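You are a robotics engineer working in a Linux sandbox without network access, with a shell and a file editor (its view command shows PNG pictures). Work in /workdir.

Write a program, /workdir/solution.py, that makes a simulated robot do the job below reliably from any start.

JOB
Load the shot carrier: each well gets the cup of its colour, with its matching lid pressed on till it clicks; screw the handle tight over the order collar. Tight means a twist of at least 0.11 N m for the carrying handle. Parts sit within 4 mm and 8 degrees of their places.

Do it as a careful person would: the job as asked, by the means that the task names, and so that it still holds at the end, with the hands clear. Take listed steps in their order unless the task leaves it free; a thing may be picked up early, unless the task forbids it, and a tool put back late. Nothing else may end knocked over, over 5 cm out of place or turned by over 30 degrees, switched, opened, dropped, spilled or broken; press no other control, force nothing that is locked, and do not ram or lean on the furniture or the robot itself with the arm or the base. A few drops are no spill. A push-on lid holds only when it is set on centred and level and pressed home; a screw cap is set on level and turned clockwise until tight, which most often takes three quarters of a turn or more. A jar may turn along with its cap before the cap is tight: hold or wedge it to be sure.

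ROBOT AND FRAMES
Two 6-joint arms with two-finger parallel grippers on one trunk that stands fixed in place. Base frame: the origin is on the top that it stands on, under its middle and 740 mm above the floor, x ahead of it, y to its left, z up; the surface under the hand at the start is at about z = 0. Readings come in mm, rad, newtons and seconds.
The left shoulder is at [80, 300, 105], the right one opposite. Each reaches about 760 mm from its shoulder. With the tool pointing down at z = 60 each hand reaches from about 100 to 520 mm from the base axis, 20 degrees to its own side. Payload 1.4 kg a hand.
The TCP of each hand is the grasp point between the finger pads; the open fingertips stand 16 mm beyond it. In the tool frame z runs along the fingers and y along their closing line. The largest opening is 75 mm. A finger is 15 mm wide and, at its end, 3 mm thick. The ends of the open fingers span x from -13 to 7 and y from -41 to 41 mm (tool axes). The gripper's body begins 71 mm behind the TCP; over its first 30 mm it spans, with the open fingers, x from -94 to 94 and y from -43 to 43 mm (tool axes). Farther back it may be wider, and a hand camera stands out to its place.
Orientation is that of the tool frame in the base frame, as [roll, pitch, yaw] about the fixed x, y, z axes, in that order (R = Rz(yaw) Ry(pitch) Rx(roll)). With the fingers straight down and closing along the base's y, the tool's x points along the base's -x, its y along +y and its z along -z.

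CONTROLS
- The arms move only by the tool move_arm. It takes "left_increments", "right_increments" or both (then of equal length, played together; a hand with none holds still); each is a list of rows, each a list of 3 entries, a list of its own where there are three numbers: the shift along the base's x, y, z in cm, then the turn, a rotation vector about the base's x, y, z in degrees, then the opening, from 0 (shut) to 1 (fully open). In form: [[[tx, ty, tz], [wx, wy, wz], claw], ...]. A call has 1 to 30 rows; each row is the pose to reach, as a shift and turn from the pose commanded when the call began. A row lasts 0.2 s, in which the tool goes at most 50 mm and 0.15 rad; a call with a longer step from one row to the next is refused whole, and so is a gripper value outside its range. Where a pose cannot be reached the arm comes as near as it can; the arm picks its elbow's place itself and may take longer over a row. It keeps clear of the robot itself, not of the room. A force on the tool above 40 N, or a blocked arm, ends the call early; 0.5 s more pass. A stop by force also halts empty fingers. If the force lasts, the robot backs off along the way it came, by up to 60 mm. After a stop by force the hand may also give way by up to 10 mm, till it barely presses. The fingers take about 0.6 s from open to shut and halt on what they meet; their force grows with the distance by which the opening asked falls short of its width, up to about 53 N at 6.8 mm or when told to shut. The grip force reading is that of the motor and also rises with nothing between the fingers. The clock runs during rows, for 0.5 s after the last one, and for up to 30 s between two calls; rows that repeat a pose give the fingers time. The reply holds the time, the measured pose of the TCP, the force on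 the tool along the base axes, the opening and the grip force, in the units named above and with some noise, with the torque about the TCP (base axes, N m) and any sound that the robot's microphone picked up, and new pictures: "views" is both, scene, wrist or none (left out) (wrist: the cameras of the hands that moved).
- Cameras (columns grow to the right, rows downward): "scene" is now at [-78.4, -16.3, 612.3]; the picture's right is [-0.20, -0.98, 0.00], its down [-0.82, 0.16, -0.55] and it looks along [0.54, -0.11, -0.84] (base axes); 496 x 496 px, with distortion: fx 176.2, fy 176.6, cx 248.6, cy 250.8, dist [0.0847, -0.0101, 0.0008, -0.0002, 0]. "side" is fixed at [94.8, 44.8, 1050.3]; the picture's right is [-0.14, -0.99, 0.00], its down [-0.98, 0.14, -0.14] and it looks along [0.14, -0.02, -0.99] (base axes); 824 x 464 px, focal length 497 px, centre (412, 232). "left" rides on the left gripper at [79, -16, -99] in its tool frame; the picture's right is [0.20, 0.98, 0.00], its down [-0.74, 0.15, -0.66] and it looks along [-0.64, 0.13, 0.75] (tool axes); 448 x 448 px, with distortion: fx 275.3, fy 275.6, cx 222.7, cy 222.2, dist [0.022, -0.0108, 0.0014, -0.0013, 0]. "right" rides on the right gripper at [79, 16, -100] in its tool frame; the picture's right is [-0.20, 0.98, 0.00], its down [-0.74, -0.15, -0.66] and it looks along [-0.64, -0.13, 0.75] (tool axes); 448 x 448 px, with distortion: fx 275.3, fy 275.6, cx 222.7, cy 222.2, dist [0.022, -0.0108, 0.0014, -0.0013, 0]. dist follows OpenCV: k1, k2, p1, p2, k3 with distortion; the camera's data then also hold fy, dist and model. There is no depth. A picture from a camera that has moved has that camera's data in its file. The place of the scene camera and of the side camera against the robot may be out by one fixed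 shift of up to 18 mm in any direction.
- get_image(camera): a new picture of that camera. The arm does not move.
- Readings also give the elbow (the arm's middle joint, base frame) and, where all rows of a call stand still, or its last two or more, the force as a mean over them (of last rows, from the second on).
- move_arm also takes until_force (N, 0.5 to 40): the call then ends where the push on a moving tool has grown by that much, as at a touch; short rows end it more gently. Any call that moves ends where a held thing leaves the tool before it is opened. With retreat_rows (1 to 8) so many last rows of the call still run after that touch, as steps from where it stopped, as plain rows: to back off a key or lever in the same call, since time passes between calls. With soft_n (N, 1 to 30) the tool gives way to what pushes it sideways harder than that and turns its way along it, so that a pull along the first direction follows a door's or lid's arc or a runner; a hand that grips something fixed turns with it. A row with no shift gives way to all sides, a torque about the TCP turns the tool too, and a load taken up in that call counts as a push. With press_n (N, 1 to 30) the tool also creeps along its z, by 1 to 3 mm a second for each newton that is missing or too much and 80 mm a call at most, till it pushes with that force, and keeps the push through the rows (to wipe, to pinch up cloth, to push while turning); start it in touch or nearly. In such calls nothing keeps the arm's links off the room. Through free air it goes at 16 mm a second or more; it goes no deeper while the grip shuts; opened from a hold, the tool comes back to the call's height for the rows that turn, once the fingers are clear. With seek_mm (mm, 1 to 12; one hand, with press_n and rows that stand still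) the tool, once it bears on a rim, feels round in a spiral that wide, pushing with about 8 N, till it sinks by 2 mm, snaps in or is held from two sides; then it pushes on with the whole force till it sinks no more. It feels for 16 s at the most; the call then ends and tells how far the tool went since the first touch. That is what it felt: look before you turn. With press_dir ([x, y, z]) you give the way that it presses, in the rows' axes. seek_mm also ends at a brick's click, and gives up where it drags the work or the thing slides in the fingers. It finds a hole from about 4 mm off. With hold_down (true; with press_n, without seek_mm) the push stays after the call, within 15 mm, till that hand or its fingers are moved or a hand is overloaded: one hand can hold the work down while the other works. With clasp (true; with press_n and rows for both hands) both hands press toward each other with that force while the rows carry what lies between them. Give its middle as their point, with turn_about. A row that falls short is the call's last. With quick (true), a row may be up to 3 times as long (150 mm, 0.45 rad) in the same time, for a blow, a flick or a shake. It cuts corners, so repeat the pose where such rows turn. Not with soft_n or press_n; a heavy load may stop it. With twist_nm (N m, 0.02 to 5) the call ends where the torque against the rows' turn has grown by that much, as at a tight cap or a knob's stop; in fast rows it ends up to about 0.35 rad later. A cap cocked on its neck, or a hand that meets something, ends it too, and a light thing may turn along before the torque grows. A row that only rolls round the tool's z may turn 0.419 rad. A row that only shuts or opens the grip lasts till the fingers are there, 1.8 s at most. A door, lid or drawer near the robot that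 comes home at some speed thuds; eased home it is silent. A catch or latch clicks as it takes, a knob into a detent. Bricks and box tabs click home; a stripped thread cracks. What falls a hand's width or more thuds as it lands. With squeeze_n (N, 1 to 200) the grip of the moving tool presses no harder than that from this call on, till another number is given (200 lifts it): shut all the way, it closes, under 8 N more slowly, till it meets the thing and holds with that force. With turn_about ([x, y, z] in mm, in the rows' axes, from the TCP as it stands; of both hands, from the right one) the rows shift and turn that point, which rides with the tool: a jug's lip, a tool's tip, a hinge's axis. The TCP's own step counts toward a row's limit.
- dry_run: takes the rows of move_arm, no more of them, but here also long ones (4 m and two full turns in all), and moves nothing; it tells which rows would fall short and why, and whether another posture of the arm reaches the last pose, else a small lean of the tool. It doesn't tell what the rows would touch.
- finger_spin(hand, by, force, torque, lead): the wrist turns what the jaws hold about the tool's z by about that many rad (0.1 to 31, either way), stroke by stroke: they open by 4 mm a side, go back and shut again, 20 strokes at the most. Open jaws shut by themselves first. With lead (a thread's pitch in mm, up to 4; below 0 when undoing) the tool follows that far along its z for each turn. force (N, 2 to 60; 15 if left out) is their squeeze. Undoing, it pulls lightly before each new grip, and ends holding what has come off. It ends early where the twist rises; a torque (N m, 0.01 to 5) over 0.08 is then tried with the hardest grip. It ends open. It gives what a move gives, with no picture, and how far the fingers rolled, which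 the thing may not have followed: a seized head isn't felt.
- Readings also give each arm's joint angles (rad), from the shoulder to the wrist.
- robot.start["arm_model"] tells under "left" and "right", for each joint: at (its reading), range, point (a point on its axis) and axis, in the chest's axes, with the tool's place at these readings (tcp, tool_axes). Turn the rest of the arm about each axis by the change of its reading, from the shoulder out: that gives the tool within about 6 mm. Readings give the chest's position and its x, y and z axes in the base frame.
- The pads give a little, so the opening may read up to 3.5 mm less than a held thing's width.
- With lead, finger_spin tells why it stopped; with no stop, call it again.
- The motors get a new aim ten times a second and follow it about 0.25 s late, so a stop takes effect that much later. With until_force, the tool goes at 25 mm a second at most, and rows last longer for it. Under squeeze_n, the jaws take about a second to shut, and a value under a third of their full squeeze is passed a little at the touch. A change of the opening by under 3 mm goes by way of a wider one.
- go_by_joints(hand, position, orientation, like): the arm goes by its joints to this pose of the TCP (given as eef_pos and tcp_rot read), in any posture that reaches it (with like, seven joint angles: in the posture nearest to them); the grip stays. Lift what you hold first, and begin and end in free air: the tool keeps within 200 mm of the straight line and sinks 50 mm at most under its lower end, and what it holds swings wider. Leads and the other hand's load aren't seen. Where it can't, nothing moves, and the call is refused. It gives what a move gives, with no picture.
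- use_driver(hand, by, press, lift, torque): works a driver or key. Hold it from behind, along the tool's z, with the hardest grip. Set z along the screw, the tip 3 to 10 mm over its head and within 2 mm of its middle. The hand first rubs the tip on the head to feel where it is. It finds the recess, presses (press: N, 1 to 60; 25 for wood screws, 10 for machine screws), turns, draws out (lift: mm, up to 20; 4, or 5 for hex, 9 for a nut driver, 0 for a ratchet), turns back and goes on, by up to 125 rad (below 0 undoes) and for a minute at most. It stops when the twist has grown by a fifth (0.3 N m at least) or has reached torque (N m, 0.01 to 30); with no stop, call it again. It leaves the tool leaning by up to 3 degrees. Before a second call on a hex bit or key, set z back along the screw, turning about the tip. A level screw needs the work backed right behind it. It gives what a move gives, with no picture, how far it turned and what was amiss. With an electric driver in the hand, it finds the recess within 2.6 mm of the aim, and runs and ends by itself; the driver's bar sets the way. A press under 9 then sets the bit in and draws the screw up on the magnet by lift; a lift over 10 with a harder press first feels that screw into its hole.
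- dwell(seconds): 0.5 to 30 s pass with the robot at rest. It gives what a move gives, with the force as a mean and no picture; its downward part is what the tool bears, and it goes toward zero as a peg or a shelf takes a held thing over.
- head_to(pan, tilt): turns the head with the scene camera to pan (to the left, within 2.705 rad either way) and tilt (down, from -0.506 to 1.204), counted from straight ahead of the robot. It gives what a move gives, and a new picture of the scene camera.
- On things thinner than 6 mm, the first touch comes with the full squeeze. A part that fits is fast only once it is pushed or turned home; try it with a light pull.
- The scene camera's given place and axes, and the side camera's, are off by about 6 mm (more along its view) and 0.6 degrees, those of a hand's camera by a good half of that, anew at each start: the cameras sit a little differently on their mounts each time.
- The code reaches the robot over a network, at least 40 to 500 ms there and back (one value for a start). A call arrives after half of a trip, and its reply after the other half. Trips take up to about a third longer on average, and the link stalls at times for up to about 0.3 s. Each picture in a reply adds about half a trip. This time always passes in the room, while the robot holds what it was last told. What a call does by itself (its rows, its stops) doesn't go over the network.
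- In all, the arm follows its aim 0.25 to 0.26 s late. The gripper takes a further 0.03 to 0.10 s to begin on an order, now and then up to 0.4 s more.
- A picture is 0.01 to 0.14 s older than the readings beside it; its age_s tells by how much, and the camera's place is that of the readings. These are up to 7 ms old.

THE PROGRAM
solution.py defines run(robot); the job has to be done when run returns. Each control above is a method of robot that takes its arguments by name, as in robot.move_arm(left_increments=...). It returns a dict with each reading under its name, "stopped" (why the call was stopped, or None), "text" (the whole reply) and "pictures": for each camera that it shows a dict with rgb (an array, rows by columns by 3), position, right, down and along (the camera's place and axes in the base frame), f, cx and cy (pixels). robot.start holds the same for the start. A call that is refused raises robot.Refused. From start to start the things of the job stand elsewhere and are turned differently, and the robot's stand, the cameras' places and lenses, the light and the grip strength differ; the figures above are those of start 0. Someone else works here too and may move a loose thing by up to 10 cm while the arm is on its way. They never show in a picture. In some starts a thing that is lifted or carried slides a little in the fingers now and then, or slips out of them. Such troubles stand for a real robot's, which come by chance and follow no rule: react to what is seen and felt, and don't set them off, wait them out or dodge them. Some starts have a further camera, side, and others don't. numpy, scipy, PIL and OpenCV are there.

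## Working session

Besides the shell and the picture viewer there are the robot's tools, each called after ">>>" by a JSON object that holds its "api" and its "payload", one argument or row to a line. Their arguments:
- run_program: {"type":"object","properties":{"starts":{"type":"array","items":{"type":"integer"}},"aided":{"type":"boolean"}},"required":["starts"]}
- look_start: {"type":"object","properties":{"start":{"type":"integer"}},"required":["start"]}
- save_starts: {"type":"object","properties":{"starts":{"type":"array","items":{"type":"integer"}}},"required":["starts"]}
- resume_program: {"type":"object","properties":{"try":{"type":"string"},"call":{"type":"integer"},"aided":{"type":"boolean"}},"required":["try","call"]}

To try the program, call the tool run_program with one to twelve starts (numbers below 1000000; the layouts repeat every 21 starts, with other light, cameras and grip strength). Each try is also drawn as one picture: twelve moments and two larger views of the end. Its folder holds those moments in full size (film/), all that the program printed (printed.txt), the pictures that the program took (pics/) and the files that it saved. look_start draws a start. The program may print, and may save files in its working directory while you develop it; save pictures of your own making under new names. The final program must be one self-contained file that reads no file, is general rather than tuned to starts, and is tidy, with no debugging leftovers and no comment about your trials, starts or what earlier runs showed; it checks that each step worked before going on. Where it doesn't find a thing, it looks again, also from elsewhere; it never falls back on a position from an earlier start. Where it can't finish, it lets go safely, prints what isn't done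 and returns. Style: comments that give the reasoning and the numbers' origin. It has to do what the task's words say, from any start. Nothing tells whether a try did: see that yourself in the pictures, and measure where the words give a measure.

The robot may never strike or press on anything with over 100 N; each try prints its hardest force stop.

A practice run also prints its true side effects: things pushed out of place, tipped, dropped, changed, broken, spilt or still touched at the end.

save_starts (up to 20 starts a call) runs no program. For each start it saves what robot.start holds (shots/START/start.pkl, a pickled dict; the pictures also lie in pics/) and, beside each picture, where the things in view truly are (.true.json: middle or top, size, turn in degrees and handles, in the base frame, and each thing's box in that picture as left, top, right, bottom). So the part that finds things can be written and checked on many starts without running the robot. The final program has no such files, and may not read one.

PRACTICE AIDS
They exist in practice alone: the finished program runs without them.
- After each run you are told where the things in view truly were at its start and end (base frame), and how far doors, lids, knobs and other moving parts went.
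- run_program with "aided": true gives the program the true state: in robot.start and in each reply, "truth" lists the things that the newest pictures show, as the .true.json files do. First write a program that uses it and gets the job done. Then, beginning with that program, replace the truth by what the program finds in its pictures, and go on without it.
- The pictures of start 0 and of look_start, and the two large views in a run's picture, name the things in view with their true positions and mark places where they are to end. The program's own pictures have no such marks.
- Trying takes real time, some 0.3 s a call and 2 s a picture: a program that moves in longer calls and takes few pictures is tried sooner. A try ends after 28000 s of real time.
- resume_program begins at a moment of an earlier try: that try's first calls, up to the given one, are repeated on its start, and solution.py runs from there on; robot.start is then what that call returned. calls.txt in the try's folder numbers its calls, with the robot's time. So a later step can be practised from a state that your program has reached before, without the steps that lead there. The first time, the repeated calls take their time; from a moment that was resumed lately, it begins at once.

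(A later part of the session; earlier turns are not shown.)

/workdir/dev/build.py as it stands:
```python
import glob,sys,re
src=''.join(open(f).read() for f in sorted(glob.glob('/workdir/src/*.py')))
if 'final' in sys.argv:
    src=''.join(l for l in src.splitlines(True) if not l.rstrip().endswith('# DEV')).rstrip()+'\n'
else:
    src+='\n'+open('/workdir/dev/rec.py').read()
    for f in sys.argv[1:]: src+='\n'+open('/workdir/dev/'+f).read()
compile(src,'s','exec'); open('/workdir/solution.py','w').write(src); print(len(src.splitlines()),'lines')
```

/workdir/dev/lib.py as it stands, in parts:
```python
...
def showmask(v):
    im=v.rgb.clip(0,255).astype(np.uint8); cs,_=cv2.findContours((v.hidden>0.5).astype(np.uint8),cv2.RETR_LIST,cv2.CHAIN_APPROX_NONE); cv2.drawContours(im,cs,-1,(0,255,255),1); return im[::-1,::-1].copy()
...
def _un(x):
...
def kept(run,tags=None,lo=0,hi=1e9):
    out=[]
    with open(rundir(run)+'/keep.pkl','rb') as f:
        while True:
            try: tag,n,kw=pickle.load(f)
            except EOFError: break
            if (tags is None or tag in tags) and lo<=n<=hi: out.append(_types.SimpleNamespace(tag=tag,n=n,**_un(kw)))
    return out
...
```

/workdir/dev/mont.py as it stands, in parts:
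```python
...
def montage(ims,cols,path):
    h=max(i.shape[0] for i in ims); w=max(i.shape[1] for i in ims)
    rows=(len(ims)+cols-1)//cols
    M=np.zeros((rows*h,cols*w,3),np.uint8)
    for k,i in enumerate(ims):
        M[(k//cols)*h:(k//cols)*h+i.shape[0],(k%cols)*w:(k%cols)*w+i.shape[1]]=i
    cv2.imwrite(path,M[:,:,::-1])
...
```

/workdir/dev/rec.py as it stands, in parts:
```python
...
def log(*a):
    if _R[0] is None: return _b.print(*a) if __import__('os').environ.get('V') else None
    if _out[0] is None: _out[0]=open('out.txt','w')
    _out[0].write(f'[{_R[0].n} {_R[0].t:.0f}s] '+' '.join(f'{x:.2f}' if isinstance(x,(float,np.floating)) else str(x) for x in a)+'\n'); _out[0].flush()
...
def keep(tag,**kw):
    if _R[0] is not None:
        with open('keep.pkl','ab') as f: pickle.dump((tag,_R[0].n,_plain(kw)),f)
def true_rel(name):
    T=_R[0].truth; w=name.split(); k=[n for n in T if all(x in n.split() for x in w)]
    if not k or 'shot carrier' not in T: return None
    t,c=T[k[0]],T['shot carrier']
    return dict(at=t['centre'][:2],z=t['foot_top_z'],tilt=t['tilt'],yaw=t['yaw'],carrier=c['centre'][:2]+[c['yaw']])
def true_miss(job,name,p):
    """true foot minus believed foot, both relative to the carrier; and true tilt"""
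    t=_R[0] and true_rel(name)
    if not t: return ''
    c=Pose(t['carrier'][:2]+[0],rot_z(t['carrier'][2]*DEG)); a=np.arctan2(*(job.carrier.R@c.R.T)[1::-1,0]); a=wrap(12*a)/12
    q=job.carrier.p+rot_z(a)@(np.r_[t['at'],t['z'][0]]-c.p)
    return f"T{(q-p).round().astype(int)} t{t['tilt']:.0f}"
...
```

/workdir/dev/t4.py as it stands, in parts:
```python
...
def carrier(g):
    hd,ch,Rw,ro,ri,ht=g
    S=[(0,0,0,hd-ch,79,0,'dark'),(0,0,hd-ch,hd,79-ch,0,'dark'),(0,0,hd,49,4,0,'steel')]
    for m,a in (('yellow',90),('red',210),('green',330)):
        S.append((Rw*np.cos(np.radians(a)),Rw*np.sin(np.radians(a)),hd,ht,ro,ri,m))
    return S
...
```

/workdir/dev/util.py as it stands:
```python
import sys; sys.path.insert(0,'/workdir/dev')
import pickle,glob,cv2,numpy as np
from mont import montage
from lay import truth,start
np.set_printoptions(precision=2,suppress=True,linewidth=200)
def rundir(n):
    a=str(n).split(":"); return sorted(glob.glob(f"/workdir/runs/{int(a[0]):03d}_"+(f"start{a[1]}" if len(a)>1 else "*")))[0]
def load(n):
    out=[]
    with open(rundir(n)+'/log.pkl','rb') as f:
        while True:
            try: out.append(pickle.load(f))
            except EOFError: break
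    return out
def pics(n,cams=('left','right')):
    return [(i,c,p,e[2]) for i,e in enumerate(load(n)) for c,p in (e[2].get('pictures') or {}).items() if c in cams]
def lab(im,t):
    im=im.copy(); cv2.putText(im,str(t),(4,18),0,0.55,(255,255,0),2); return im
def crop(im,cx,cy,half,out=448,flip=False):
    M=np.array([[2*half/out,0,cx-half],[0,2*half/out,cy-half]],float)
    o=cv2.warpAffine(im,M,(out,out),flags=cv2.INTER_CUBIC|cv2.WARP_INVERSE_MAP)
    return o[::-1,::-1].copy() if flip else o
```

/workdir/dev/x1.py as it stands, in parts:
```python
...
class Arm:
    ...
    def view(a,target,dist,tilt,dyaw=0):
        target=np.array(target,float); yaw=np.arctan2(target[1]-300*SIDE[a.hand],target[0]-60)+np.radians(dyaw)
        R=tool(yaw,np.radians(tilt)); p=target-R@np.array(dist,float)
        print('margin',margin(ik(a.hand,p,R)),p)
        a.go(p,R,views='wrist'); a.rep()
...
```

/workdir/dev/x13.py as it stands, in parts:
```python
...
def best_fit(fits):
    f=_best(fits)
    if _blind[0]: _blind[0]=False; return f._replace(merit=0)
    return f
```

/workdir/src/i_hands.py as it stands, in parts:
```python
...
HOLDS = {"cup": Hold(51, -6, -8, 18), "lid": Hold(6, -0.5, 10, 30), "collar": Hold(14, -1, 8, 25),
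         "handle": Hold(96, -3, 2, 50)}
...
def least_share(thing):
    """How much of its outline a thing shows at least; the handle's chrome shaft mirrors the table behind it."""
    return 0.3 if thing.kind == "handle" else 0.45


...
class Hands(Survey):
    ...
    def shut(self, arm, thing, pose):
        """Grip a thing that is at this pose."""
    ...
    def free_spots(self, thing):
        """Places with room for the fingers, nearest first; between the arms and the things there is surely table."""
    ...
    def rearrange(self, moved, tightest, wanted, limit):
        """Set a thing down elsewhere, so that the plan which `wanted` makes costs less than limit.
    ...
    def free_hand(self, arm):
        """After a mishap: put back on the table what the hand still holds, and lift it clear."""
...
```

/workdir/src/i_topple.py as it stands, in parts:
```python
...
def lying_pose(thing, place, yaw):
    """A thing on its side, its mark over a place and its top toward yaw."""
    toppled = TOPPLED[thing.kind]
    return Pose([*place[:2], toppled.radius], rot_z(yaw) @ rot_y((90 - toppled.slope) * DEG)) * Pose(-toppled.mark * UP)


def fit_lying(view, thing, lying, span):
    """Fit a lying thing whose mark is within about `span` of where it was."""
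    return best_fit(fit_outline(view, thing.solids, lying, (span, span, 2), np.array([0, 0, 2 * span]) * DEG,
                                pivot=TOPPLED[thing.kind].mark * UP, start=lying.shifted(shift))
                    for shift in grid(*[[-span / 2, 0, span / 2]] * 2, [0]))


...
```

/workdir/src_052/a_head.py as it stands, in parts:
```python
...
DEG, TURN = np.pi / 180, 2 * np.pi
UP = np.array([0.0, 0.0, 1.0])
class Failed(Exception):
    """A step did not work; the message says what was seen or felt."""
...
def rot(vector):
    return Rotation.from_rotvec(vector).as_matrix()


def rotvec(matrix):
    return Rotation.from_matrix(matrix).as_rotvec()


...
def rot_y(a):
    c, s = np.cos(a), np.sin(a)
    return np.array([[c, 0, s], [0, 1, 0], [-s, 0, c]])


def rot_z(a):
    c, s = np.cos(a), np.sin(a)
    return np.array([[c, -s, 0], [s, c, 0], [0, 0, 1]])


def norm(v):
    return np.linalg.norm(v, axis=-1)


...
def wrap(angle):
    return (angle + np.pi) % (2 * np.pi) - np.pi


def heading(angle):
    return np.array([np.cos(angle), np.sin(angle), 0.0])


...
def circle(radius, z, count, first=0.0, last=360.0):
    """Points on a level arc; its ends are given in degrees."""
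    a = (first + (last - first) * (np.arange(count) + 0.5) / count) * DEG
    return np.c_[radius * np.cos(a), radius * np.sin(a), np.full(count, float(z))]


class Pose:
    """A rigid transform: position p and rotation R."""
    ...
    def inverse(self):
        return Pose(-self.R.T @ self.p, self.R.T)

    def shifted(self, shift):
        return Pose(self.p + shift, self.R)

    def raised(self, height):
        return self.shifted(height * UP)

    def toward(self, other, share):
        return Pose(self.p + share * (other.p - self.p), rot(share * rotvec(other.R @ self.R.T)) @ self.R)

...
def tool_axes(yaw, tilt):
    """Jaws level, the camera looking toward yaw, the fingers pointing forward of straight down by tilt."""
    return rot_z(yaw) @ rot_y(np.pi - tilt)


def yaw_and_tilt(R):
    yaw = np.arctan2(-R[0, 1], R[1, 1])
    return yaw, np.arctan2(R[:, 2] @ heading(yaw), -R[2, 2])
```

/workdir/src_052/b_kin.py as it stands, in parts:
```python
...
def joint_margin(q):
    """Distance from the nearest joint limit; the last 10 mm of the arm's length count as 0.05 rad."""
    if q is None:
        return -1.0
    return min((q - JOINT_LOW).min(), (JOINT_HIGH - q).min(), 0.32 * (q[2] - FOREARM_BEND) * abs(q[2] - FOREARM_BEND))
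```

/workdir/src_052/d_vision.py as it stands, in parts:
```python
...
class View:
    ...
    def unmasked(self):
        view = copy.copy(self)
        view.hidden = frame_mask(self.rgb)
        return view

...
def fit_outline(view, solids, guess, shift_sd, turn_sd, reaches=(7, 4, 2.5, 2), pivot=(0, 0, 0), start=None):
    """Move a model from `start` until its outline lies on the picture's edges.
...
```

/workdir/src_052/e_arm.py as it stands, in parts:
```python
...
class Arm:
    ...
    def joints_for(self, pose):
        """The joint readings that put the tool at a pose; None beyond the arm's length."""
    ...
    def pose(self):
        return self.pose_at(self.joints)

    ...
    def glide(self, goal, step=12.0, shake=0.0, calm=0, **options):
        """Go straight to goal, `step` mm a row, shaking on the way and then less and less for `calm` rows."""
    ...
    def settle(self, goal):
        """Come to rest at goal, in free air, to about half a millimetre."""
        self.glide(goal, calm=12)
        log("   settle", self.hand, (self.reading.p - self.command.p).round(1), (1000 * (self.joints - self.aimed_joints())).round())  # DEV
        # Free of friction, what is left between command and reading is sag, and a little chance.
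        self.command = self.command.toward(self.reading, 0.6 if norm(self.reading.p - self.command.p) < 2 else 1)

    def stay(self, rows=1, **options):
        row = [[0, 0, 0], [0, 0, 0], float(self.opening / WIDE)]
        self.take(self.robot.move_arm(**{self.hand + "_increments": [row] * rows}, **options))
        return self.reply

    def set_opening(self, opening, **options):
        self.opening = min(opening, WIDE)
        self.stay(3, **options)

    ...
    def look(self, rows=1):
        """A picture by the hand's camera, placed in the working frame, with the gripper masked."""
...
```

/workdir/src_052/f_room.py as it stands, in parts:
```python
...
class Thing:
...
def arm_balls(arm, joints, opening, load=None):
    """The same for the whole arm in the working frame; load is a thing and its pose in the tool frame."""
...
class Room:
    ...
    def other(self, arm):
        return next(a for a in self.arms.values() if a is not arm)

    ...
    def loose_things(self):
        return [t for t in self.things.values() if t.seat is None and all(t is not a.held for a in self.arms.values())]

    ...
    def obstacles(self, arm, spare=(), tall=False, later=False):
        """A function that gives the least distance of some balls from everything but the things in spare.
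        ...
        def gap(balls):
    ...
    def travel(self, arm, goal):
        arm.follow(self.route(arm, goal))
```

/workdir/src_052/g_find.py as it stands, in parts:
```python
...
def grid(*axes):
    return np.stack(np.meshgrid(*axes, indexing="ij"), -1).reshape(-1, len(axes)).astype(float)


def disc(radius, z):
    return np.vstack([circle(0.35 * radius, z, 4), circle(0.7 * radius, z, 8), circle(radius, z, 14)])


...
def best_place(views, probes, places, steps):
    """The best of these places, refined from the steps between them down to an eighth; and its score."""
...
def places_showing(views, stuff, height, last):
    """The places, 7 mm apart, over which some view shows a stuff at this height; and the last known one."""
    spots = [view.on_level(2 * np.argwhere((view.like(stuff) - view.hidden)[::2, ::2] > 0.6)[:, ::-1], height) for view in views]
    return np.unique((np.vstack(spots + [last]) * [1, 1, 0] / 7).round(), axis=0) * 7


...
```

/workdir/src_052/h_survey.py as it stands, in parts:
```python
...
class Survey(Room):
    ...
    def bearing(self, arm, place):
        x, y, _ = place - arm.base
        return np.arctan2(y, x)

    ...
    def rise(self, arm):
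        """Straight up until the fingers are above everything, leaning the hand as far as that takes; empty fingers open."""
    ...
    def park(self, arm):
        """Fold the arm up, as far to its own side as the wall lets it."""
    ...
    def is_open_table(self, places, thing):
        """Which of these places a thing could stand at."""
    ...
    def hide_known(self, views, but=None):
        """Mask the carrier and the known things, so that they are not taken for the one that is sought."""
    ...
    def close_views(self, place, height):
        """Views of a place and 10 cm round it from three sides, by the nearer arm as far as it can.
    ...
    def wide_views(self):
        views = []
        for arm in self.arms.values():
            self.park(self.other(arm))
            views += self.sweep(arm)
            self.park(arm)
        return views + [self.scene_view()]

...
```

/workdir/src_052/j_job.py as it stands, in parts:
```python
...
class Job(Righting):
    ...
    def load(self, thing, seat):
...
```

```bash
cd /workdir/dev; cat > x14.py <<'E'
_insert=Job.insert; _n=[0]
def insert(job,arm,seat,yaw):
    h=arm.held
    if h.kind in ('cup','handle') and not getattr(h,'tested',0):
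        _n[0]+=1; h.tested=1
        def room(s): return min([norm(s-t.place)-t.radius for t in job.loose_things()]+[norm(s-job.carrier.p)-79]+[norm((s-a.base)[:2])-90 for a in job.arms.values()]+[-job.leaflet.inverse()(s)[0]])
        spot=max((s for s in job.free_spots(h) if 200<norm((s-arm.base)[:2])<420),key=lambda s:min(room(s),125))
        goal=Pose(spot,rot_z(job.bearing(arm,spot)))*arm.grip.inverse(); job.travel(arm,goal.raised(25)); gap=job.obstacles(arm)
        for k in range(24):
            d=(_n[0]*130+job.carrier.p[0]*7+15*k)*DEG; P=Pose(goal.p+10*UP,rot((52 if h.kind=='cup' else 22)*DEG*heading(d))@goal.R)
            if all(joint_margin(arm.joints_for(goal.raised(25).toward(P,s)))>0.03 for s in (0.3,0.6,1)) and gap(arm_balls(arm,arm.joints_for(P),75))>5: break
        arm.glide(P); arm.set_opening(75); arm.stay(5); arm.held=None; h.place=spot; arm.glide(P.raised(20)); arm.glide(goal.raised(80)); log('TOPPLED',true_rel(h.name)); raise Failed('test topple')
    return _insert(job,arm,seat,yaw)
Job.insert=insert
_ground=Job.ground
def ground(job,arm,goal):
    arm.look(); log('before ground',true_miss(job,arm.held.name,arm.pose(arm.grip.p))); _ground(job,arm,goal)
Job.ground=ground
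E
python3 build.py x14.py
```

```text
2130 lines
```

>>> {"api": "run_program", "payload": {
  "starts": [3029,3026,3034,3028],
  "aided": true
}}

```text
start 3029: the program ran to its end; ended at 1401 s after 576 calls; force stops 0; side effects: none; picture: runs/055_start3029/film.png
truly, at the start (base frame, mm): shot carrier middle [409.0, -107.0, 25.0], turned -175.0 degrees; green shot cup middle [203.0, 260.0, 26.0], turned -137.0 degrees; yellow shot cup middle [372.0, 101.0, 26.0], turned -25.0 degrees; red shot cup middle [279.0, 159.0, 26.0], turned -108.0 degrees; order collar middle [313.0, -285.0, 10.0], turned 11.0 degrees; green shot lid middle [492.0, 99.0, 6.0], turned -19.0 degrees; yellow shot lid middle [268.0, -162.0, 6.0], turned 174.0 degrees; red shot lid middle [475.0, -363.0, 6.0], turned 89.0 degrees; carrying handle middle [299.0, -428.0, 52.0], turned -15.0 degrees; blue shot cup middle [420.0, 230.0, 26.0], turned -90.0 degrees; blue shot lid middle [400.0, -330.0, 6.0], turned -90.0 degrees; leaflet middle [660.0, -72.0, 133.0], turned -92.0 degrees
truly, at the end (base frame, mm): shot carrier middle [409.0, -107.0, 25.0], turned -175.0 degrees; green shot cup middle [331.0, 84.0, 21.0], turned 32.0 degrees; yellow shot cup middle [372.0, 101.0, 26.0], turned -25.0 degrees; red shot cup middle [279.0, 159.0, 26.0], turned -108.0 degrees; order collar middle [410.0, -107.0, 26.0], turned 6.0 degrees; green shot lid middle [492.0, 99.0, 6.0], turned -19.0 degrees; yellow shot lid middle [268.0, -162.0, 6.0], turned 174.0 degrees; red shot lid middle [475.0, -363.0, 6.0], turned 89.0 degrees; carrying handle middle [299.0, -428.0, 52.0], turned -15.0 degrees; blue shot lid middle [400.0, -330.0, 6.0], turned -90.0 degrees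; blue shot cup middle [420.0, 230.0, 26.0], turned -90.0 degrees
Trouble with the green cup: test topple.
Trouble with the green cup: no arm can take the green cup where it lies.
Trouble with the green cup: no arm can take the green cup where it lies.
Trouble with the green cup: no arm can take the green cup where it lies.
Trouble with the green cup: no arm can take the green cup where it lies.
Trouble with the green cup: no arm can take the green cup where it lies.
Trouble with the green cup: no arm can take the green cup where it lies.
Stopped: the green cup could not be loaded.  Not loaded: green cup, yellow cup, red cup, green lid, yellow lid, red lid, handle.

start 3026: the program ran to its end; ended at 1998 s after 773 calls; force stops 0; side effects: none; picture: runs/055_start3026/film.png
truly, at the start (base frame, mm): shot carrier middle [402.0, -62.0, 25.0], turned -76.0 degrees; green shot cup middle [183.0, -126.0, 26.0], turned 92.0 degrees; yellow shot cup middle [398.0, 135.0, 26.0], turned 12.0 degrees; red shot cup middle [336.0, 215.0, 26.0], turned -108.0 degrees; order collar middle [413.0, -248.0, 10.0], turned -150.0 degrees; green shot lid middle [274.0, 133.0, 6.0], turned -95.0 degrees; yellow shot lid middle [226.0, -233.0, 6.0], turned -86.0 degrees; red shot lid middle [254.0, -338.0, 6.0], turned 111.0 degrees; carrying handle middle [143.0, -219.0, 52.0], turned -147.0 degrees; blue shot cup middle [420.0, 230.0, 26.0], turned -90.0 degrees; blue shot lid middle [400.0, -330.0, 6.0], turned -90.0 degrees; leaflet middle [630.0, 2.0, 133.0], turned -89.0 degrees
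truly, at the end (base frame, mm): shot carrier middle [402.0, -62.0, 25.0], turned -76.0 degrees; green shot cup middle [389.0, -111.0, 42.0], turned 61.0 degrees; yellow shot cup middle [298.0, -33.0, 22.0], turned 10.0 degrees; red shot cup middle [366.0, -25.0, 42.0], turned -114.0 degrees; order collar middle [402.0, -61.0, 26.0], turned -103.0 degrees; green shot lid middle [274.0, 133.0, 6.0], turned -95.0 degrees; yellow shot lid middle [226.0, -233.0, 6.0], turned -86.0 degrees; red shot lid middle [254.0, -338.0, 6.0], turned 111.0 degrees; carrying handle middle [143.0, -219.0, 52.0], turned -147.0 degrees; blue shot lid middle [400.0, -330.0, 6.0], turned -90.0 degrees; blue shot cup middle [420.0, 230.0, 26.0], turned -90.0 degrees
Trouble with the green cup: test topple.
Trouble with the red cup: test topple.
Trouble with the yellow cup: test topple.
Trouble with the yellow cup: the yellow cup is nowhere to be seen.
Trouble with the yellow cup: the yellow cup is nowhere to be seen.
Trouble with the yellow cup: the yellow cup is nowhere to be seen.
Trouble with the yellow cup: the yellow cup is nowhere to be seen.
Trouble with the yellow cup: the yellow cup is nowhere to be seen.
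Trouble with the yellow cup: the yellow cup is nowhere to be seen.
Stopped: the yellow cup could not be loaded.  Not loaded: yellow cup, yellow lid, red lid, green lid, handle.

start 3034: the program ran to its end; ended at 2478 s after 859 calls; force stops 0; side effects: none; picture: runs/055_start3034/film.png
truly, at the start (base frame, mm): shot carrier middle [369.0, -18.0, 25.0], turned -81.0 degrees; green shot cup middle [290.0, 161.0, 26.0], turned 18.0 degrees; yellow shot cup middle [196.0, 89.0, 26.0], turned -2.0 degrees; red shot cup middle [403.0, 150.0, 26.0], turned 26.0 degrees; order collar middle [274.0, -190.0, 10.0], turned -35.0 degrees; green shot lid middle [270.0, -325.0, 6.0], turned -33.0 degrees; yellow shot lid middle [365.0, -207.0, 6.0], turned -16.0 degrees; red shot lid middle [128.0, -96.0, 6.0], turned 106.0 degrees; carrying handle middle [517.0, -69.0, 52.0], turned -127.0 degrees; blue shot cup middle [420.0, 230.0, 26.0], turned -90.0 degrees; blue shot lid middle [400.0, -330.0, 6.0], turned -90.0 degrees; leaflet middle [659.0, -40.0, 133.0], turned -90.0 degrees
truly, at the end (base frame, mm): shot carrier middle [369.0, -18.0, 25.0], turned -81.0 degrees; green shot cup middle [290.0, 161.0, 26.0], turned 18.0 degrees; yellow shot cup middle [69.0, 14.0, 21.0], turned -150.0 degrees; red shot cup middle [403.0, 150.0, 26.0], turned 26.0 degrees; order collar middle [369.0, -18.0, 26.0], turned -28.0 degrees; green shot lid middle [270.0, -325.0, 6.0], turned -33.0 degrees; yellow shot lid middle [365.0, -207.0, 6.0], turned -16.0 degrees; red shot lid middle [128.0, -96.0, 6.0], turned 106.0 degrees; carrying handle middle [517.0, -69.0, 52.0], turned -127.0 degrees; blue shot lid middle [400.0, -330.0, 6.0],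 turned -90.0 degrees; blue shot cup middle [420.0, 230.0, 26.0], turned -90.0 degrees
Trouble with the yellow cup: test topple.
Trouble with the yellow cup: the yellow cup is nowhere to be seen.
Trouble with the yellow cup: the yellow cup is nowhere to be seen.
Trouble with the yellow cup: the yellow cup is nowhere to be seen.
Trouble with the yellow cup: the yellow cup is nowhere to be seen.
Trouble with the yellow cup: the yellow cup is nowhere to be seen.
Trouble with the yellow cup: the yellow cup is nowhere to be seen.
Stopped: the yellow cup could not be loaded.  Not loaded: yellow cup, red cup, green cup, yellow lid, red lid, green lid, handle.

start 3028: the program ran to its end; ended at 1879 s after 710 calls; force stops 0; side effects: none; picture: runs/055_start3028/film.png
truly, at the start (base frame, mm): shot carrier middle [439.0, -59.0, 25.0], turned -6.0 degrees; green shot cup middle [417.0, 92.0, 26.0], turned 56.0 degrees; yellow shot cup middle [245.0, 185.0, 26.0], turned -129.0 degrees; red shot cup middle [254.0, 46.0, 26.0], turned 100.0 degrees; order collar middle [480.0, -342.0, 10.0], turned 73.0 degrees; green shot lid middle [599.0, -378.0, 6.0], turned -5.0 degrees; yellow shot lid middle [342.0, -219.0, 6.0], turned 64.0 degrees; red shot lid middle [256.0, -97.0, 6.0], turned -156.0 degrees; carrying handle middle [314.0, -20.0, 52.0], turned 172.0 degrees; blue shot lid middle [400.0, -380.0, 6.0], turned -90.0 degrees; blue shot cup middle [420.0, 180.0, 26.0], turned -90.0 degrees; leaflet middle [658.0, -87.0, 133.0], turned -88.0 degrees
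truly, at the end (base frame, mm): shot carrier middle [439.0, -59.0, 25.0], turned -6.0 degrees; green shot cup middle [118.0, 222.0, 21.0], turned -24.0 degrees; yellow shot cup middle [443.0, -10.0, 42.0], turned -125.0 degrees; red shot cup middle [392.0, -80.0, 42.0], turned 22.0 degrees; order collar middle [439.0, -60.0, 26.0], turned -179.0 degrees; green shot lid middle [599.0, -378.0, 6.0], turned -5.0 degrees; yellow shot lid middle [342.0, -219.0, 6.0], turned 64.0 degrees; red shot lid middle [256.0, -97.0, 6.0], turned -156.0 degrees; carrying handle middle [314.0, -20.0, 52.0], turned 172.0 degrees; blue shot lid middle [400.0, -380.0, 6.0], turned -90.0 degrees; blue shot cup middle [420.0, 180.0, 26.0], turned -90.0 degrees
Trouble with the yellow cup: test topple.
Trouble with the red cup: test topple.
Trouble with the green cup: test topple.
Trouble with the green cup: the green cup is nowhere to be seen.
Trouble with the green cup: the green cup is nowhere to be seen.
Trouble with the green cup: the green cup is nowhere to be seen.
Trouble with the green cup: the green cup is nowhere to be seen.
Trouble with the green cup: the green cup is nowhere to be seen.
Trouble with the green cup: the green cup is nowhere to be seen.
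Stopped: the green cup could not be loaded.  Not loaded: green cup, green lid, yellow lid, red lid, handle.
```

```bash
cd /workdir/dev; cp ../runs/052_start3029/solution.py ../solution.py; ./tp 55 200 | grep -E "==|find lying|pick lying|FAILED|before ground|DONE" | grep -v "test topple" | sed 's/np.float64//g' | cut -c1-110
```

```text
== /workdir/runs/055_start3026/out.txt
[241 587s] find lying [((0.73), 155, -88), ((0.81), 76, -89)]
[241 587s] pick lying right [180. -55.]
[259 658s] before ground T[4 -1 2] t1
[382 965s] find lying []
[382 965s] FAILED the yellow cup is nowhere to be seen
[460 1166s] find lying []
[460 1166s] FAILED the yellow cup is nowhere to be seen
[538 1366s] find lying []
[538 1366s] FAILED the yellow cup is nowhere to be seen
[616 1569s] find lying []
[616 1569s] FAILED the yellow cup is nowhere to be seen
[694 1772s] find lying []
[694 1772s] FAILED the yellow cup is nowhere to be seen
[772 1976s] find lying []
[772 1976s] FAILED the yellow cup is nowhere to be seen
== /workdir/runs/055_start3028/out.txt
[284 710s] find lying []
[284 710s] FAILED the green cup is nowhere to be seen
[368 935s] find lying []
[368 935s] FAILED the green cup is nowhere to be seen
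[453 1166s] find lying []
[453 1166s] FAILED the green cup is nowhere to be seen
[537 1390s] find lying []
[537 1390s] FAILED the green cup is nowhere to be seen
[621 1617s] find lying []
[621 1617s] FAILED the green cup is nowhere to be seen
[708 1852s] find lying []
[708 1852s] FAILED the green cup is nowhere to be seen
== /workdir/runs/055_start3029/out.txt
[180 408s] find lying [((0.54), 83, -61), ((0.87), 107, -56), ((0.91), 85, -56)]
[180 408s] FAILED no arm can take the green cup where it lies
[259 603s] find lying [((0.68), 83, -58), ((0.65), 82, -59), ((0.89), 81, -57)]
[259 603s] FAILED no arm can take the green cup where it lies
[338 799s] find lying [((0.63), 76, -57), ((0.71), 89, -59), ((0.87), 82, -57)]
[338 799s] FAILED no arm can take the green cup where it lies
[417 993s] find lying [((0.74), 90, -55), ((0.9), 82, -56)]
[417 993s] FAILED no arm can take the green cup where it lies
[496 1187s] find lying [((0.69), 84, -55), ((0.88), 81, -56)]
[496 1187s] FAILED no arm can take the green cup where it lies
[575 1381s] find lying [((0.8), 91, -53), ((0.91), 84, -56)]
[575 1381s] FAILED no arm can take the green cup where it lies
== /workdir/runs/055_start3034/out.txt
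[232 590s] find lying []
[232 590s] FAILED the yellow cup is nowhere to be seen
[356 954s] find lying []
[356 954s] FAILED the yellow cup is nowhere to be seen
[485 1326s] find lying []
[485 1326s] FAILED the yellow cup is nowhere to be seen
[609 1695s] find lying []
[609 1695s] FAILED the yellow cup is nowhere to be seen
[733 2070s] find lying []
[733 2070s] FAILED the yellow cup is nowhere to be seen
[857 2437s] find lying []
[857 2437s] FAILED the yellow cup is nowhere to be seen
```

```bash
cd /workdir/dev; ./tp 55 200 | grep -E "==|TOPPLED|find mark" | awk '/==/{c=0} /TOPPLED/{c=0} c++<3' | cut -c1-130; cat > t91.py <<'E'
from lib import *
ims=[]
for run,n in (('55:3026',382),('55:3028',284),('55:3034',232),('55:3029',180)):
    k=kept(run,['find lying'],n,n)[0]; print(len(k.views))
    ims+=([cv2.resize(showmask(v),(360,360)) for v in k.views]+[np.zeros((360,360,3),np.uint8)]*4)[:4]
montage(ims,4,'/workdir/out/m.png')
E
python3 t91.py
```

```text
== /workdir/runs/055_start3026/out.txt
[107 242s] TOPPLED {at: [138, -48], z: [0, 52], tilt: 0, yaw: 103
[151 350s] TOPPLED {at: [-22, -115], z: [-15, 59], tilt: 83, yaw: 6
[231 550s] find mark 30 [-18.38 -135.19 0. ] 0.80 {at: [-22, -115], z: [-15, 59], tilt: 83, yaw: 6
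[241 587s] find mark 23 [-14.88 -132.12 0. ] 0.58 {at: [-22, -115], z: [-15, 59], tilt: 83, yaw: 6
[300 767s] TOPPLED {at: [298, -33], z: [-13, 56], tilt: 84, yaw: 10
[375 947s] find mark 76 [297.06 -44.62 0. ] 0.76 {at: [298, -33], z: [-13, 56], tilt: 84, yaw: 10
[382 965s] find mark 34 [302.75 -66.5 0. ] 0.53 {at: [298, -33], z: [-13, 56], tilt: 84, yaw: 10
== /workdir/runs/055_start3028/out.txt
[103 245s] TOPPLED {at: [237, -279], z: [0, 52], tilt: 0, yaw: 165
[152 365s] TOPPLED {at: [249, 49], z: [0, 52], tilt: 0, yaw: 80
[200 496s] TOPPLED {at: [118, 222], z: [-16, 59], tilt: 84, yaw: -24
[277 691s] find mark 38 [127.75 220.5 0. ] 0.64 {at: [118, 222], z: [-16, 59], tilt: 84, yaw: -24
[284 710s] find mark 52 [126. 235.81 0. ] 0.62 {at: [118, 222], z: [-16, 59], tilt: 84, yaw: -24
== /workdir/runs/055_start3029/out.txt
[101 230s] TOPPLED {at: [331, 84], z: [-11, 54], tilt: 84, yaw: 32
[174 393s] find mark 51 [336.44 95.81 0. ] 0.94 {at: [331, 84], z: [-11, 54], tilt: 84, yaw: 32
[180 408s] find mark 42 [335.56 88.81 0. ] 0.68 {at: [331, 84], z: [-11, 54], tilt: 84, yaw: 32
== /workdir/runs/055_start3034/out.txt
[101 239s] TOPPLED {at: [70, 15], z: [-13, 56], tilt: 84, yaw: -154
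[212 531s] find mark 55 [85.75 3.94 0. ] 0.79 {at: [69, 14], z: [-12, 54], tilt: 84, yaw: -150
[232 590s] find mark 54 [92.75 1.75 0. ] 0.83 {at: [69, 14], z: [-12, 54], tilt: 84, yaw: -150
3
3
8
3
```

View /workdir/out/m.png

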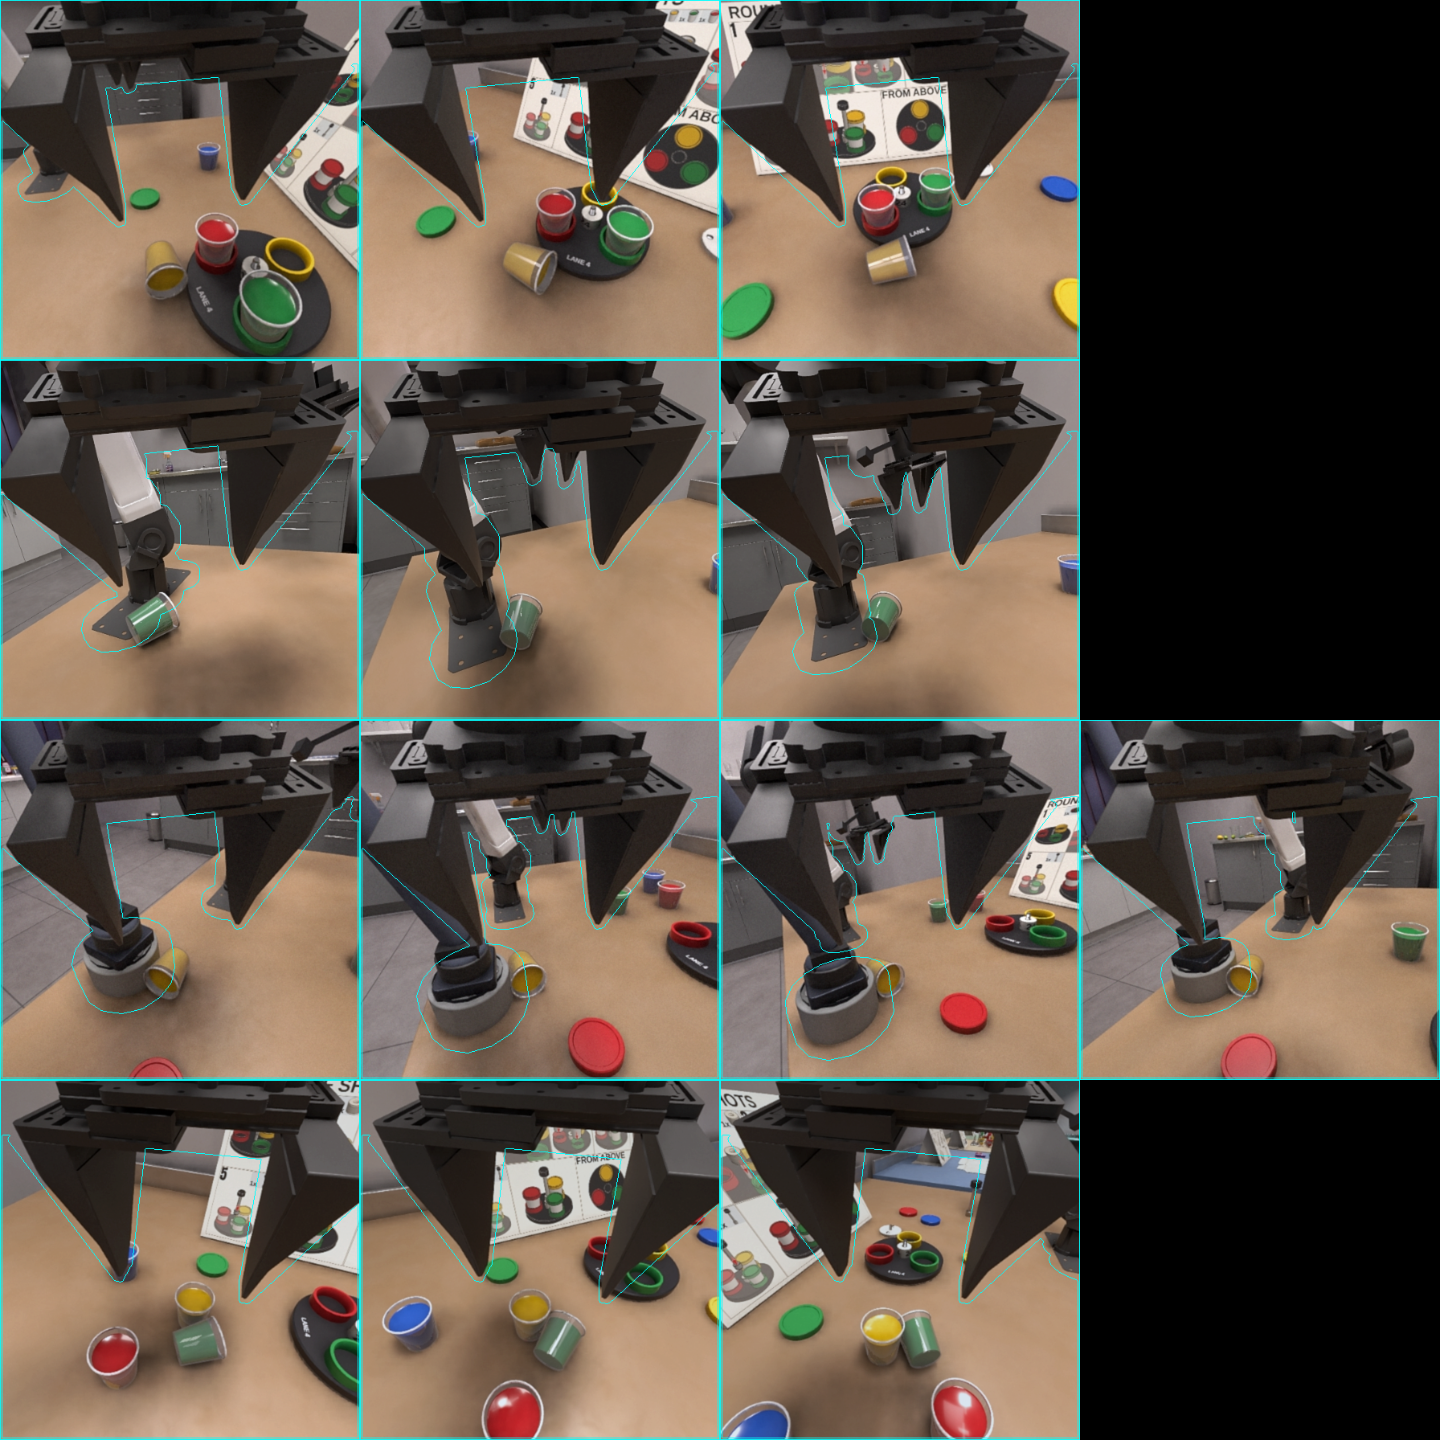

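```bash
cd /workdir/dev; cat > t94.py <<'E'
from lib import *
import multiprocessing as mp, os, time, lib
lib.true_rel=lambda n:None
def recs(f):
    with open(f,'rb') as fh:
        while True:
            try: yield pickle.load(fh)
            except Exception: return
R=[]
for run in ('055_start3026','055_start3028','055_start3029','055_start3034'):
    R+=[(run,*r) for r in recs(f'/workdir/runs/{run}/keep.pkl') if r[0]=='find lying'][:2]
R+=[('054_start3031',*r) for r in recs(f'/workdir/runs/054_start3031/keep.pkl') if r[0]=='seek' and r[1] in(204,229)]
def one(i):
    run,tag,n,kw=R[i]
    k=lib._un(kw); job=k['job']; job.__class__=Job; h=job.things.get(k['name']) or Thing('cup',k['name'].split()[0],[0,0,0])
    views=k['views']; s=f"{run[:3]}:{run[9:]} {n} {h.name} "
    stuff,radius=h.colour,21.6; ring=circle(2*radius,radius,16); d=disc(0.6*radius,radius)
    places = places_showing(job.hide_known(views, h), stuff, radius, h.place); places = places[job.is_open_table(places, h)]
    un=[v.unmasked() for v in views]
    p0,s0=best_place(views,[(d,stuff,1),(ring,stuff,-.8),(ring,'table',.2)],places,(7,7,0))
    near=p0+grid(*[np.arange(-28,29,7)]*2,[0])
    p1,s1=best_place(un,[(disc(.8*radius,radius),stuff,1),(disc(.8*radius,radius),'table',-.5),(disc(.8*radius,radius),'black',-.5)],near,(7,7,0))
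    p2,s2=best_place(un,[(disc(.8*radius,radius),stuff,1)],near,(7,7,0))
    out=s+f'{p0[:2].round()} {s0:.2f} {p1[:2].round()} {s1:.2f} {p2[:2].round()} {s2:.2f}'
    for p,span in ((p2,12),):
        F={y:[fit_lying(v,h,lying_pose(h,p,y*DEG),span) for v in un[:4]] for y in range(0,360,15)}
        top=sorted(F.items(),key=lambda yf:-sum(f.count*(f.merit>.5) for f in yf[1])); top=top[:1]+[x for x in top if abs(wrap((x[0]-top[0][0])*DEG))>0.8][:1]
        out+='\n    '+' | '.join(f'{y}: '+' '.join(f"{f.merit:.2f}/{f.count}" for f in fs) for y,fs in top)+f' {max(top[0][1],key=lambda f:f.count).pose(22*UP).round()}'
    return out
if __name__=='__main__':
    with mp.Pool(2) as P:
        for r in P.imap(one,range(len(R))): print(r,flush=True)
E
python3 t94.py
```

```text
055:3026 241 red cup [ -15. -132.] 0.59 [ -22. -138.] 0.21 [ -16. -140.] 0.38
    270: 0.74/154 0.54/54 0.80/74 | 195: 0.34/50 0.55/50 0.61/50 [ -25. -131.   19.]
055:3026 382 yellow cup [303. -66.] 0.53 [299. -57.] 0.18 [300. -56.] 0.33
    285: 0.66/131 0.65/129 0.85/175 | 105: 0.35/47 0.35/48 0.53/33 [300. -49.  19.]
055:3028 284 green cup [127. 238.] 0.63 [122. 232.] 0.29 [125. 228.] 0.50
    45: 0.48/100 0.84/101 0.83/75 | 165: 0.52/43 0.50/51 0.52/63 [118. 209.  23.]
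055:3028 368 green cup [126. 236.] 0.63 [121. 233.] 0.30 [125. 228.] 0.50
    60: 0.52/58 0.85/102 0.87/73 | 195: 0.53/65 0.48/92 0.39/49 [118. 210.  22.]
055:3029 180 green cup [339.  91.] 0.69 [336.  95.] 0.26 [338.  95.] 0.50
    300: 0.77/114 0.80/122 0.81/109 | 195: 0.50/103 0.37/71 0.37/38 [334. 102.  21.]
055:3029 259 green cup [340.  91.] 0.68 [338.  95.] 0.25 [338.  95.] 0.50
    300: 0.77/125 0.84/127 0.82/109 | 45: 0.42/64 0.52/69 0.41/77 [334. 102.  21.]
055:3034 232 yellow cup [92.  2.] 0.83 [90.  7.] 0.52 [89.  4.] 0.61
    120: 0.56/51 0.60/53 0.68/62 0.68/55 | 270: 0.38/83 0.70/83 0.64/50 0.65/59 [92. 12. 21.]
055:3034 356 yellow cup [92.  2.] 0.79 [90.  4.] 0.47 [89.  4.] 0.58
    120: 0.59/53 0.59/53 0.61/55 0.66/54 | 285: 0.41/81 0.65/84 0.64/58 0.71/59 [91. 12. 21.]
054:3031 204 red cup [467. 220.] 0.85 [467. 225.] 0.67 [467. 225.] 0.67
    105: 0.88/101 0.70/121 0.77/168 | 270: 0.35/60 0.60/50 0.39/61 [467. 223.  20.]
054:3031 229 red cup [468. 216.] 0.92 [468. 224.] 0.74 [468. 222.] 0.74
    75: 0.68/85 0.63/92 0.58/128 | 255: 0.32/69 0.60/42 0.34/53 [469. 221.  17.]
```

```bash
cd /workdir/dev; cat > ../src/i_topple.py <<'E'
# ---------------------------------------------------------------------------- toppled things

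# What can topple: the slope of its axis as it lies, since its top is wider than its foot; the height and the
# radius of its most telling part, or mark (the drink, which is set and stays in, or the knob); and the hand's
# tilts with which it can be stood up.  It does not swing down between the pads, so the hand has to turn it:
# from leaning backward to as far forward as the camera clears the table, or the other way round.
Toppled = namedtuple("Toppled", "slope mark radius tilts")
TOPPLED = {"cup": Toppled(6.6, 22, 21.6, (55, 50, 45, -40, -45, -50, -55)),
           "handle": Toppled(3.4, 96, 16, (80, 75, 70, 60, -45, -50, -55, -60, -65))}
PLAIN_TILTS = (80, 90, 100, 110, 120, 130, -60, -70, -80, -90, -100, -110)  # these only serve to lay it down elsewhere
Lifting = namedtuple("Lifting", "cost arm hold")  # the cost is the arm's room, counted negative


def lying_pose(thing, place, yaw):
    """A thing on its side, its mark over a place and its top toward yaw."""
    toppled = TOPPLED[thing.kind]
    return Pose([*place[:2], toppled.radius], rot_z(yaw) @ rot_y((90 - toppled.slope) * DEG)) * Pose(-toppled.mark * UP)


def find_mark(views, thing, places):
    """The best of these places for a lying thing: its stuff just above the table, and none of it round about."""
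    stuff, radius = thing.solids[0].stuff, TOPPLED[thing.kind].radius
    ring = circle(2 * radius, radius, 16)
    probes = [(disc(0.7 * radius, radius), stuff, 1), (ring, stuff, -0.8), (ring, "table", 0.1)]
    return best_place(views, probes, places, (7, 7, 0))[0]


def fit_lying(view, thing, lying, span):
    """Fit a lying thing whose mark is within about `span` of where it was."""
    return best_fit(fit_outline(view, thing.solids, lying, (span, span, 2), np.array([0, 0, 1.5 * span]) * DEG,
                                pivot=TOPPLED[thing.kind].mark * UP, start=lying.shifted(shift))
                    for shift in grid(*[[-span / 2, 0, span / 2]] * 2, [0]))


def find_lying(views, thing, near):
    """How a thing lies near a place, if two views show its outline; a shadow gives up to 60 edges, the thing about 110."""
    def sure_fits(yaw):
        fits = (fit_lying(view, thing, lying_pose(thing, place, yaw), 12) for view in views)
        return [fit for fit in fits if fit.merit > 0.5 and fit.count > 65]

    views = [view.unmasked() for view in views]  # it rolls till it meets something, whose mask would hide half of it
    place = find_mark(views, thing, near + grid(*[np.arange(-28, 29, 7)] * 2, [0]))
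    fits = max(map(sure_fits, np.arange(0, 360, 10) * DEG), key=lambda some: sum(fit.count for fit in some))
    log("find lying", place.round(), [f"{f.merit:.2f}/{f.count}/{np.arctan2(*f.pose.R[1::-1, 2]) / DEG:.0f}" for f in fits])  # DEV
    return max(fits, key=lambda fit: fit.count).pose if len(fits) >= 2 else None


def fingertip_hold(thing, tilt):
    """The tool's pose in a thing's frame.  The tips end 8 mm beyond its axis, which keeps them above a deck or a lid."""
    axes = tool_axes(np.pi * (tilt < 0), tilt * DEG)
    return Pose(HOLDS[thing.kind].height * UP - axes @ [-1, 0, 8], axes)


class Righting(Reaching):
    """Stands up again what has toppled where it slipped out of the fingers."""

    def room_for(self, arm, thing, pose):
        """The room that an arm has with its fingers round a thing; 0.01 rad to a joint's limit count as 1 mm."""
        gap = self.obstacles(arm, [thing], later=True)
        path = [arm.joints_for(pose.raised(height)) for height in (0, thing.radius + 20)]
        margin = 100 * min(map(joint_margin, path))
        return min(margin, *(gap(arm_balls(arm, joints, 2 * thing.radius + 14)) for joints in path)) if margin > 2 else 0

    def lifting(self, thing, lying, tilts):
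        holds = itertools.product(self.arms.values(), [fingertip_hold(thing, tilt) for tilt in tilts])
        return min((Lifting(-self.room_for(arm, thing, lying * hold), arm, hold) for arm, hold in holds),
                   key=lambda lifting: lifting.cost)

    def pick_lying(self, thing, lying, lifting):
        _, arm, hold = lifting
        log("pick lying", lifting.cost, arm.hand, np.array(yaw_and_tilt(hold.R)) / DEG)  # DEV
        self.park(self.other(arm))
        self.travel(arm, (lying * hold).raised(thing.radius + 20))
        arm.opening = 2 * thing.radius + 14
        for height, span in ((thing.radius + 20, 10), (thing.radius + 12, 3), (0, 3)):
            arm.settle((lying * hold).raised(height))
            fit = fit_lying(arm.look(), thing, lying, span)
            log("lying", fit.share, fit.count, fit.pose(hold.p) - lying(hold.p), rotvec(fit.pose.R @ lying.R.T)[2] / DEG)  # DEV
            keep("lying", view=arm.look(), solids=thing.solids, pose=fit.pose, name=thing.name, guess=lying, span=span)  # DEV
            if fit.share < least_share(thing) or fit.count < 25:
                raise Failed(f"the {thing.name} does not lie where it was")
            lying = fit.pose
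        self.shut(arm, thing, lying * Pose(R=rot_z(yaw_and_tilt(hold.R)[0])))
        self.rise(arm)

    def lay_elsewhere(self, thing, lying):
        """Lay a thing where an arm has room to stand it up; returns how it then lies."""
        def wanted():
            return self.lifting(thing, lying, PLAIN_TILTS)

        for part in filter(self.belongs, self.loose_things()):
            if part is not thing and norm(part.place - thing.place) < 80 and wanted().cost > -1:
                self.rearrange(part, 50, wanted, -1)
        lifting, spots = wanted(), self.free_spots(thing)
        cost, arm, hold = lifting
        for spot, yaw in itertools.product(spots, np.arange(0, 360, 30) * DEG) if cost < -1 else ():
            there = lying_pose(thing, spot, yaw)
            if (norm(spots - there.p * [1, 1, 0]).min() < 22 and self.room_for(arm, thing, there * hold) > 10
                    and self.lifting(thing, there, TOPPLED[thing.kind].tilts).cost < -12):
                self.pick_lying(thing, lying, lifting)
                self.travel(arm, (there * hold).raised(40))
                arm.settle(there * hold)
                arm.set_opening(2 * thing.radius + 14)
                arm.held, thing.place = None, spot
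                self.rise(arm)
                return there
        raise Failed(f"no arm can take the {thing.name} where it lies")

    def stand_up(self, thing, lying):
        if self.lifting(thing, lying, TOPPLED[thing.kind].tilts).cost > -4:
            lying = self.lay_elsewhere(thing, lying)
        lifting = self.lifting(thing, lying, TOPPLED[thing.kind].tilts)
        self.pick_lying(thing, lying, lifting)
        self.free_hand(lifting.arm)

    def seek_lying(self, thing):
        """How a thing lies, from a look all over the table and then a close one; None if it does not show."""
        radius = TOPPLED[thing.kind].radius
        views = self.hide_known(self.close_views(thing.place, radius) + self.wide_views(), thing)
        places = places_showing(views, thing.solids[0].stuff, radius, thing.place)
        near = find_mark(views, thing, np.vstack([places[self.is_open_table(places, thing)], thing.place]))
        views = self.close_views(near, radius)
        log("seek lying", near.round(), true_rel(thing.name))  # DEV
        keep("find lying", views=views, job=self, name=thing.name, near=near)  # DEV
        return find_lying(views, thing, near) if views else None

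    def seek(self, thing):
        """Look for a thing; if it stands nowhere but lies on the table, stand it up."""
        try:
            super().seek(thing)
        except Failed:
            lying = self.seek_lying(thing) if thing.kind in TOPPLED else None
            if lying is None:
                raise
            self.stand_up(thing, lying)


E
```

```text
(no output)
```

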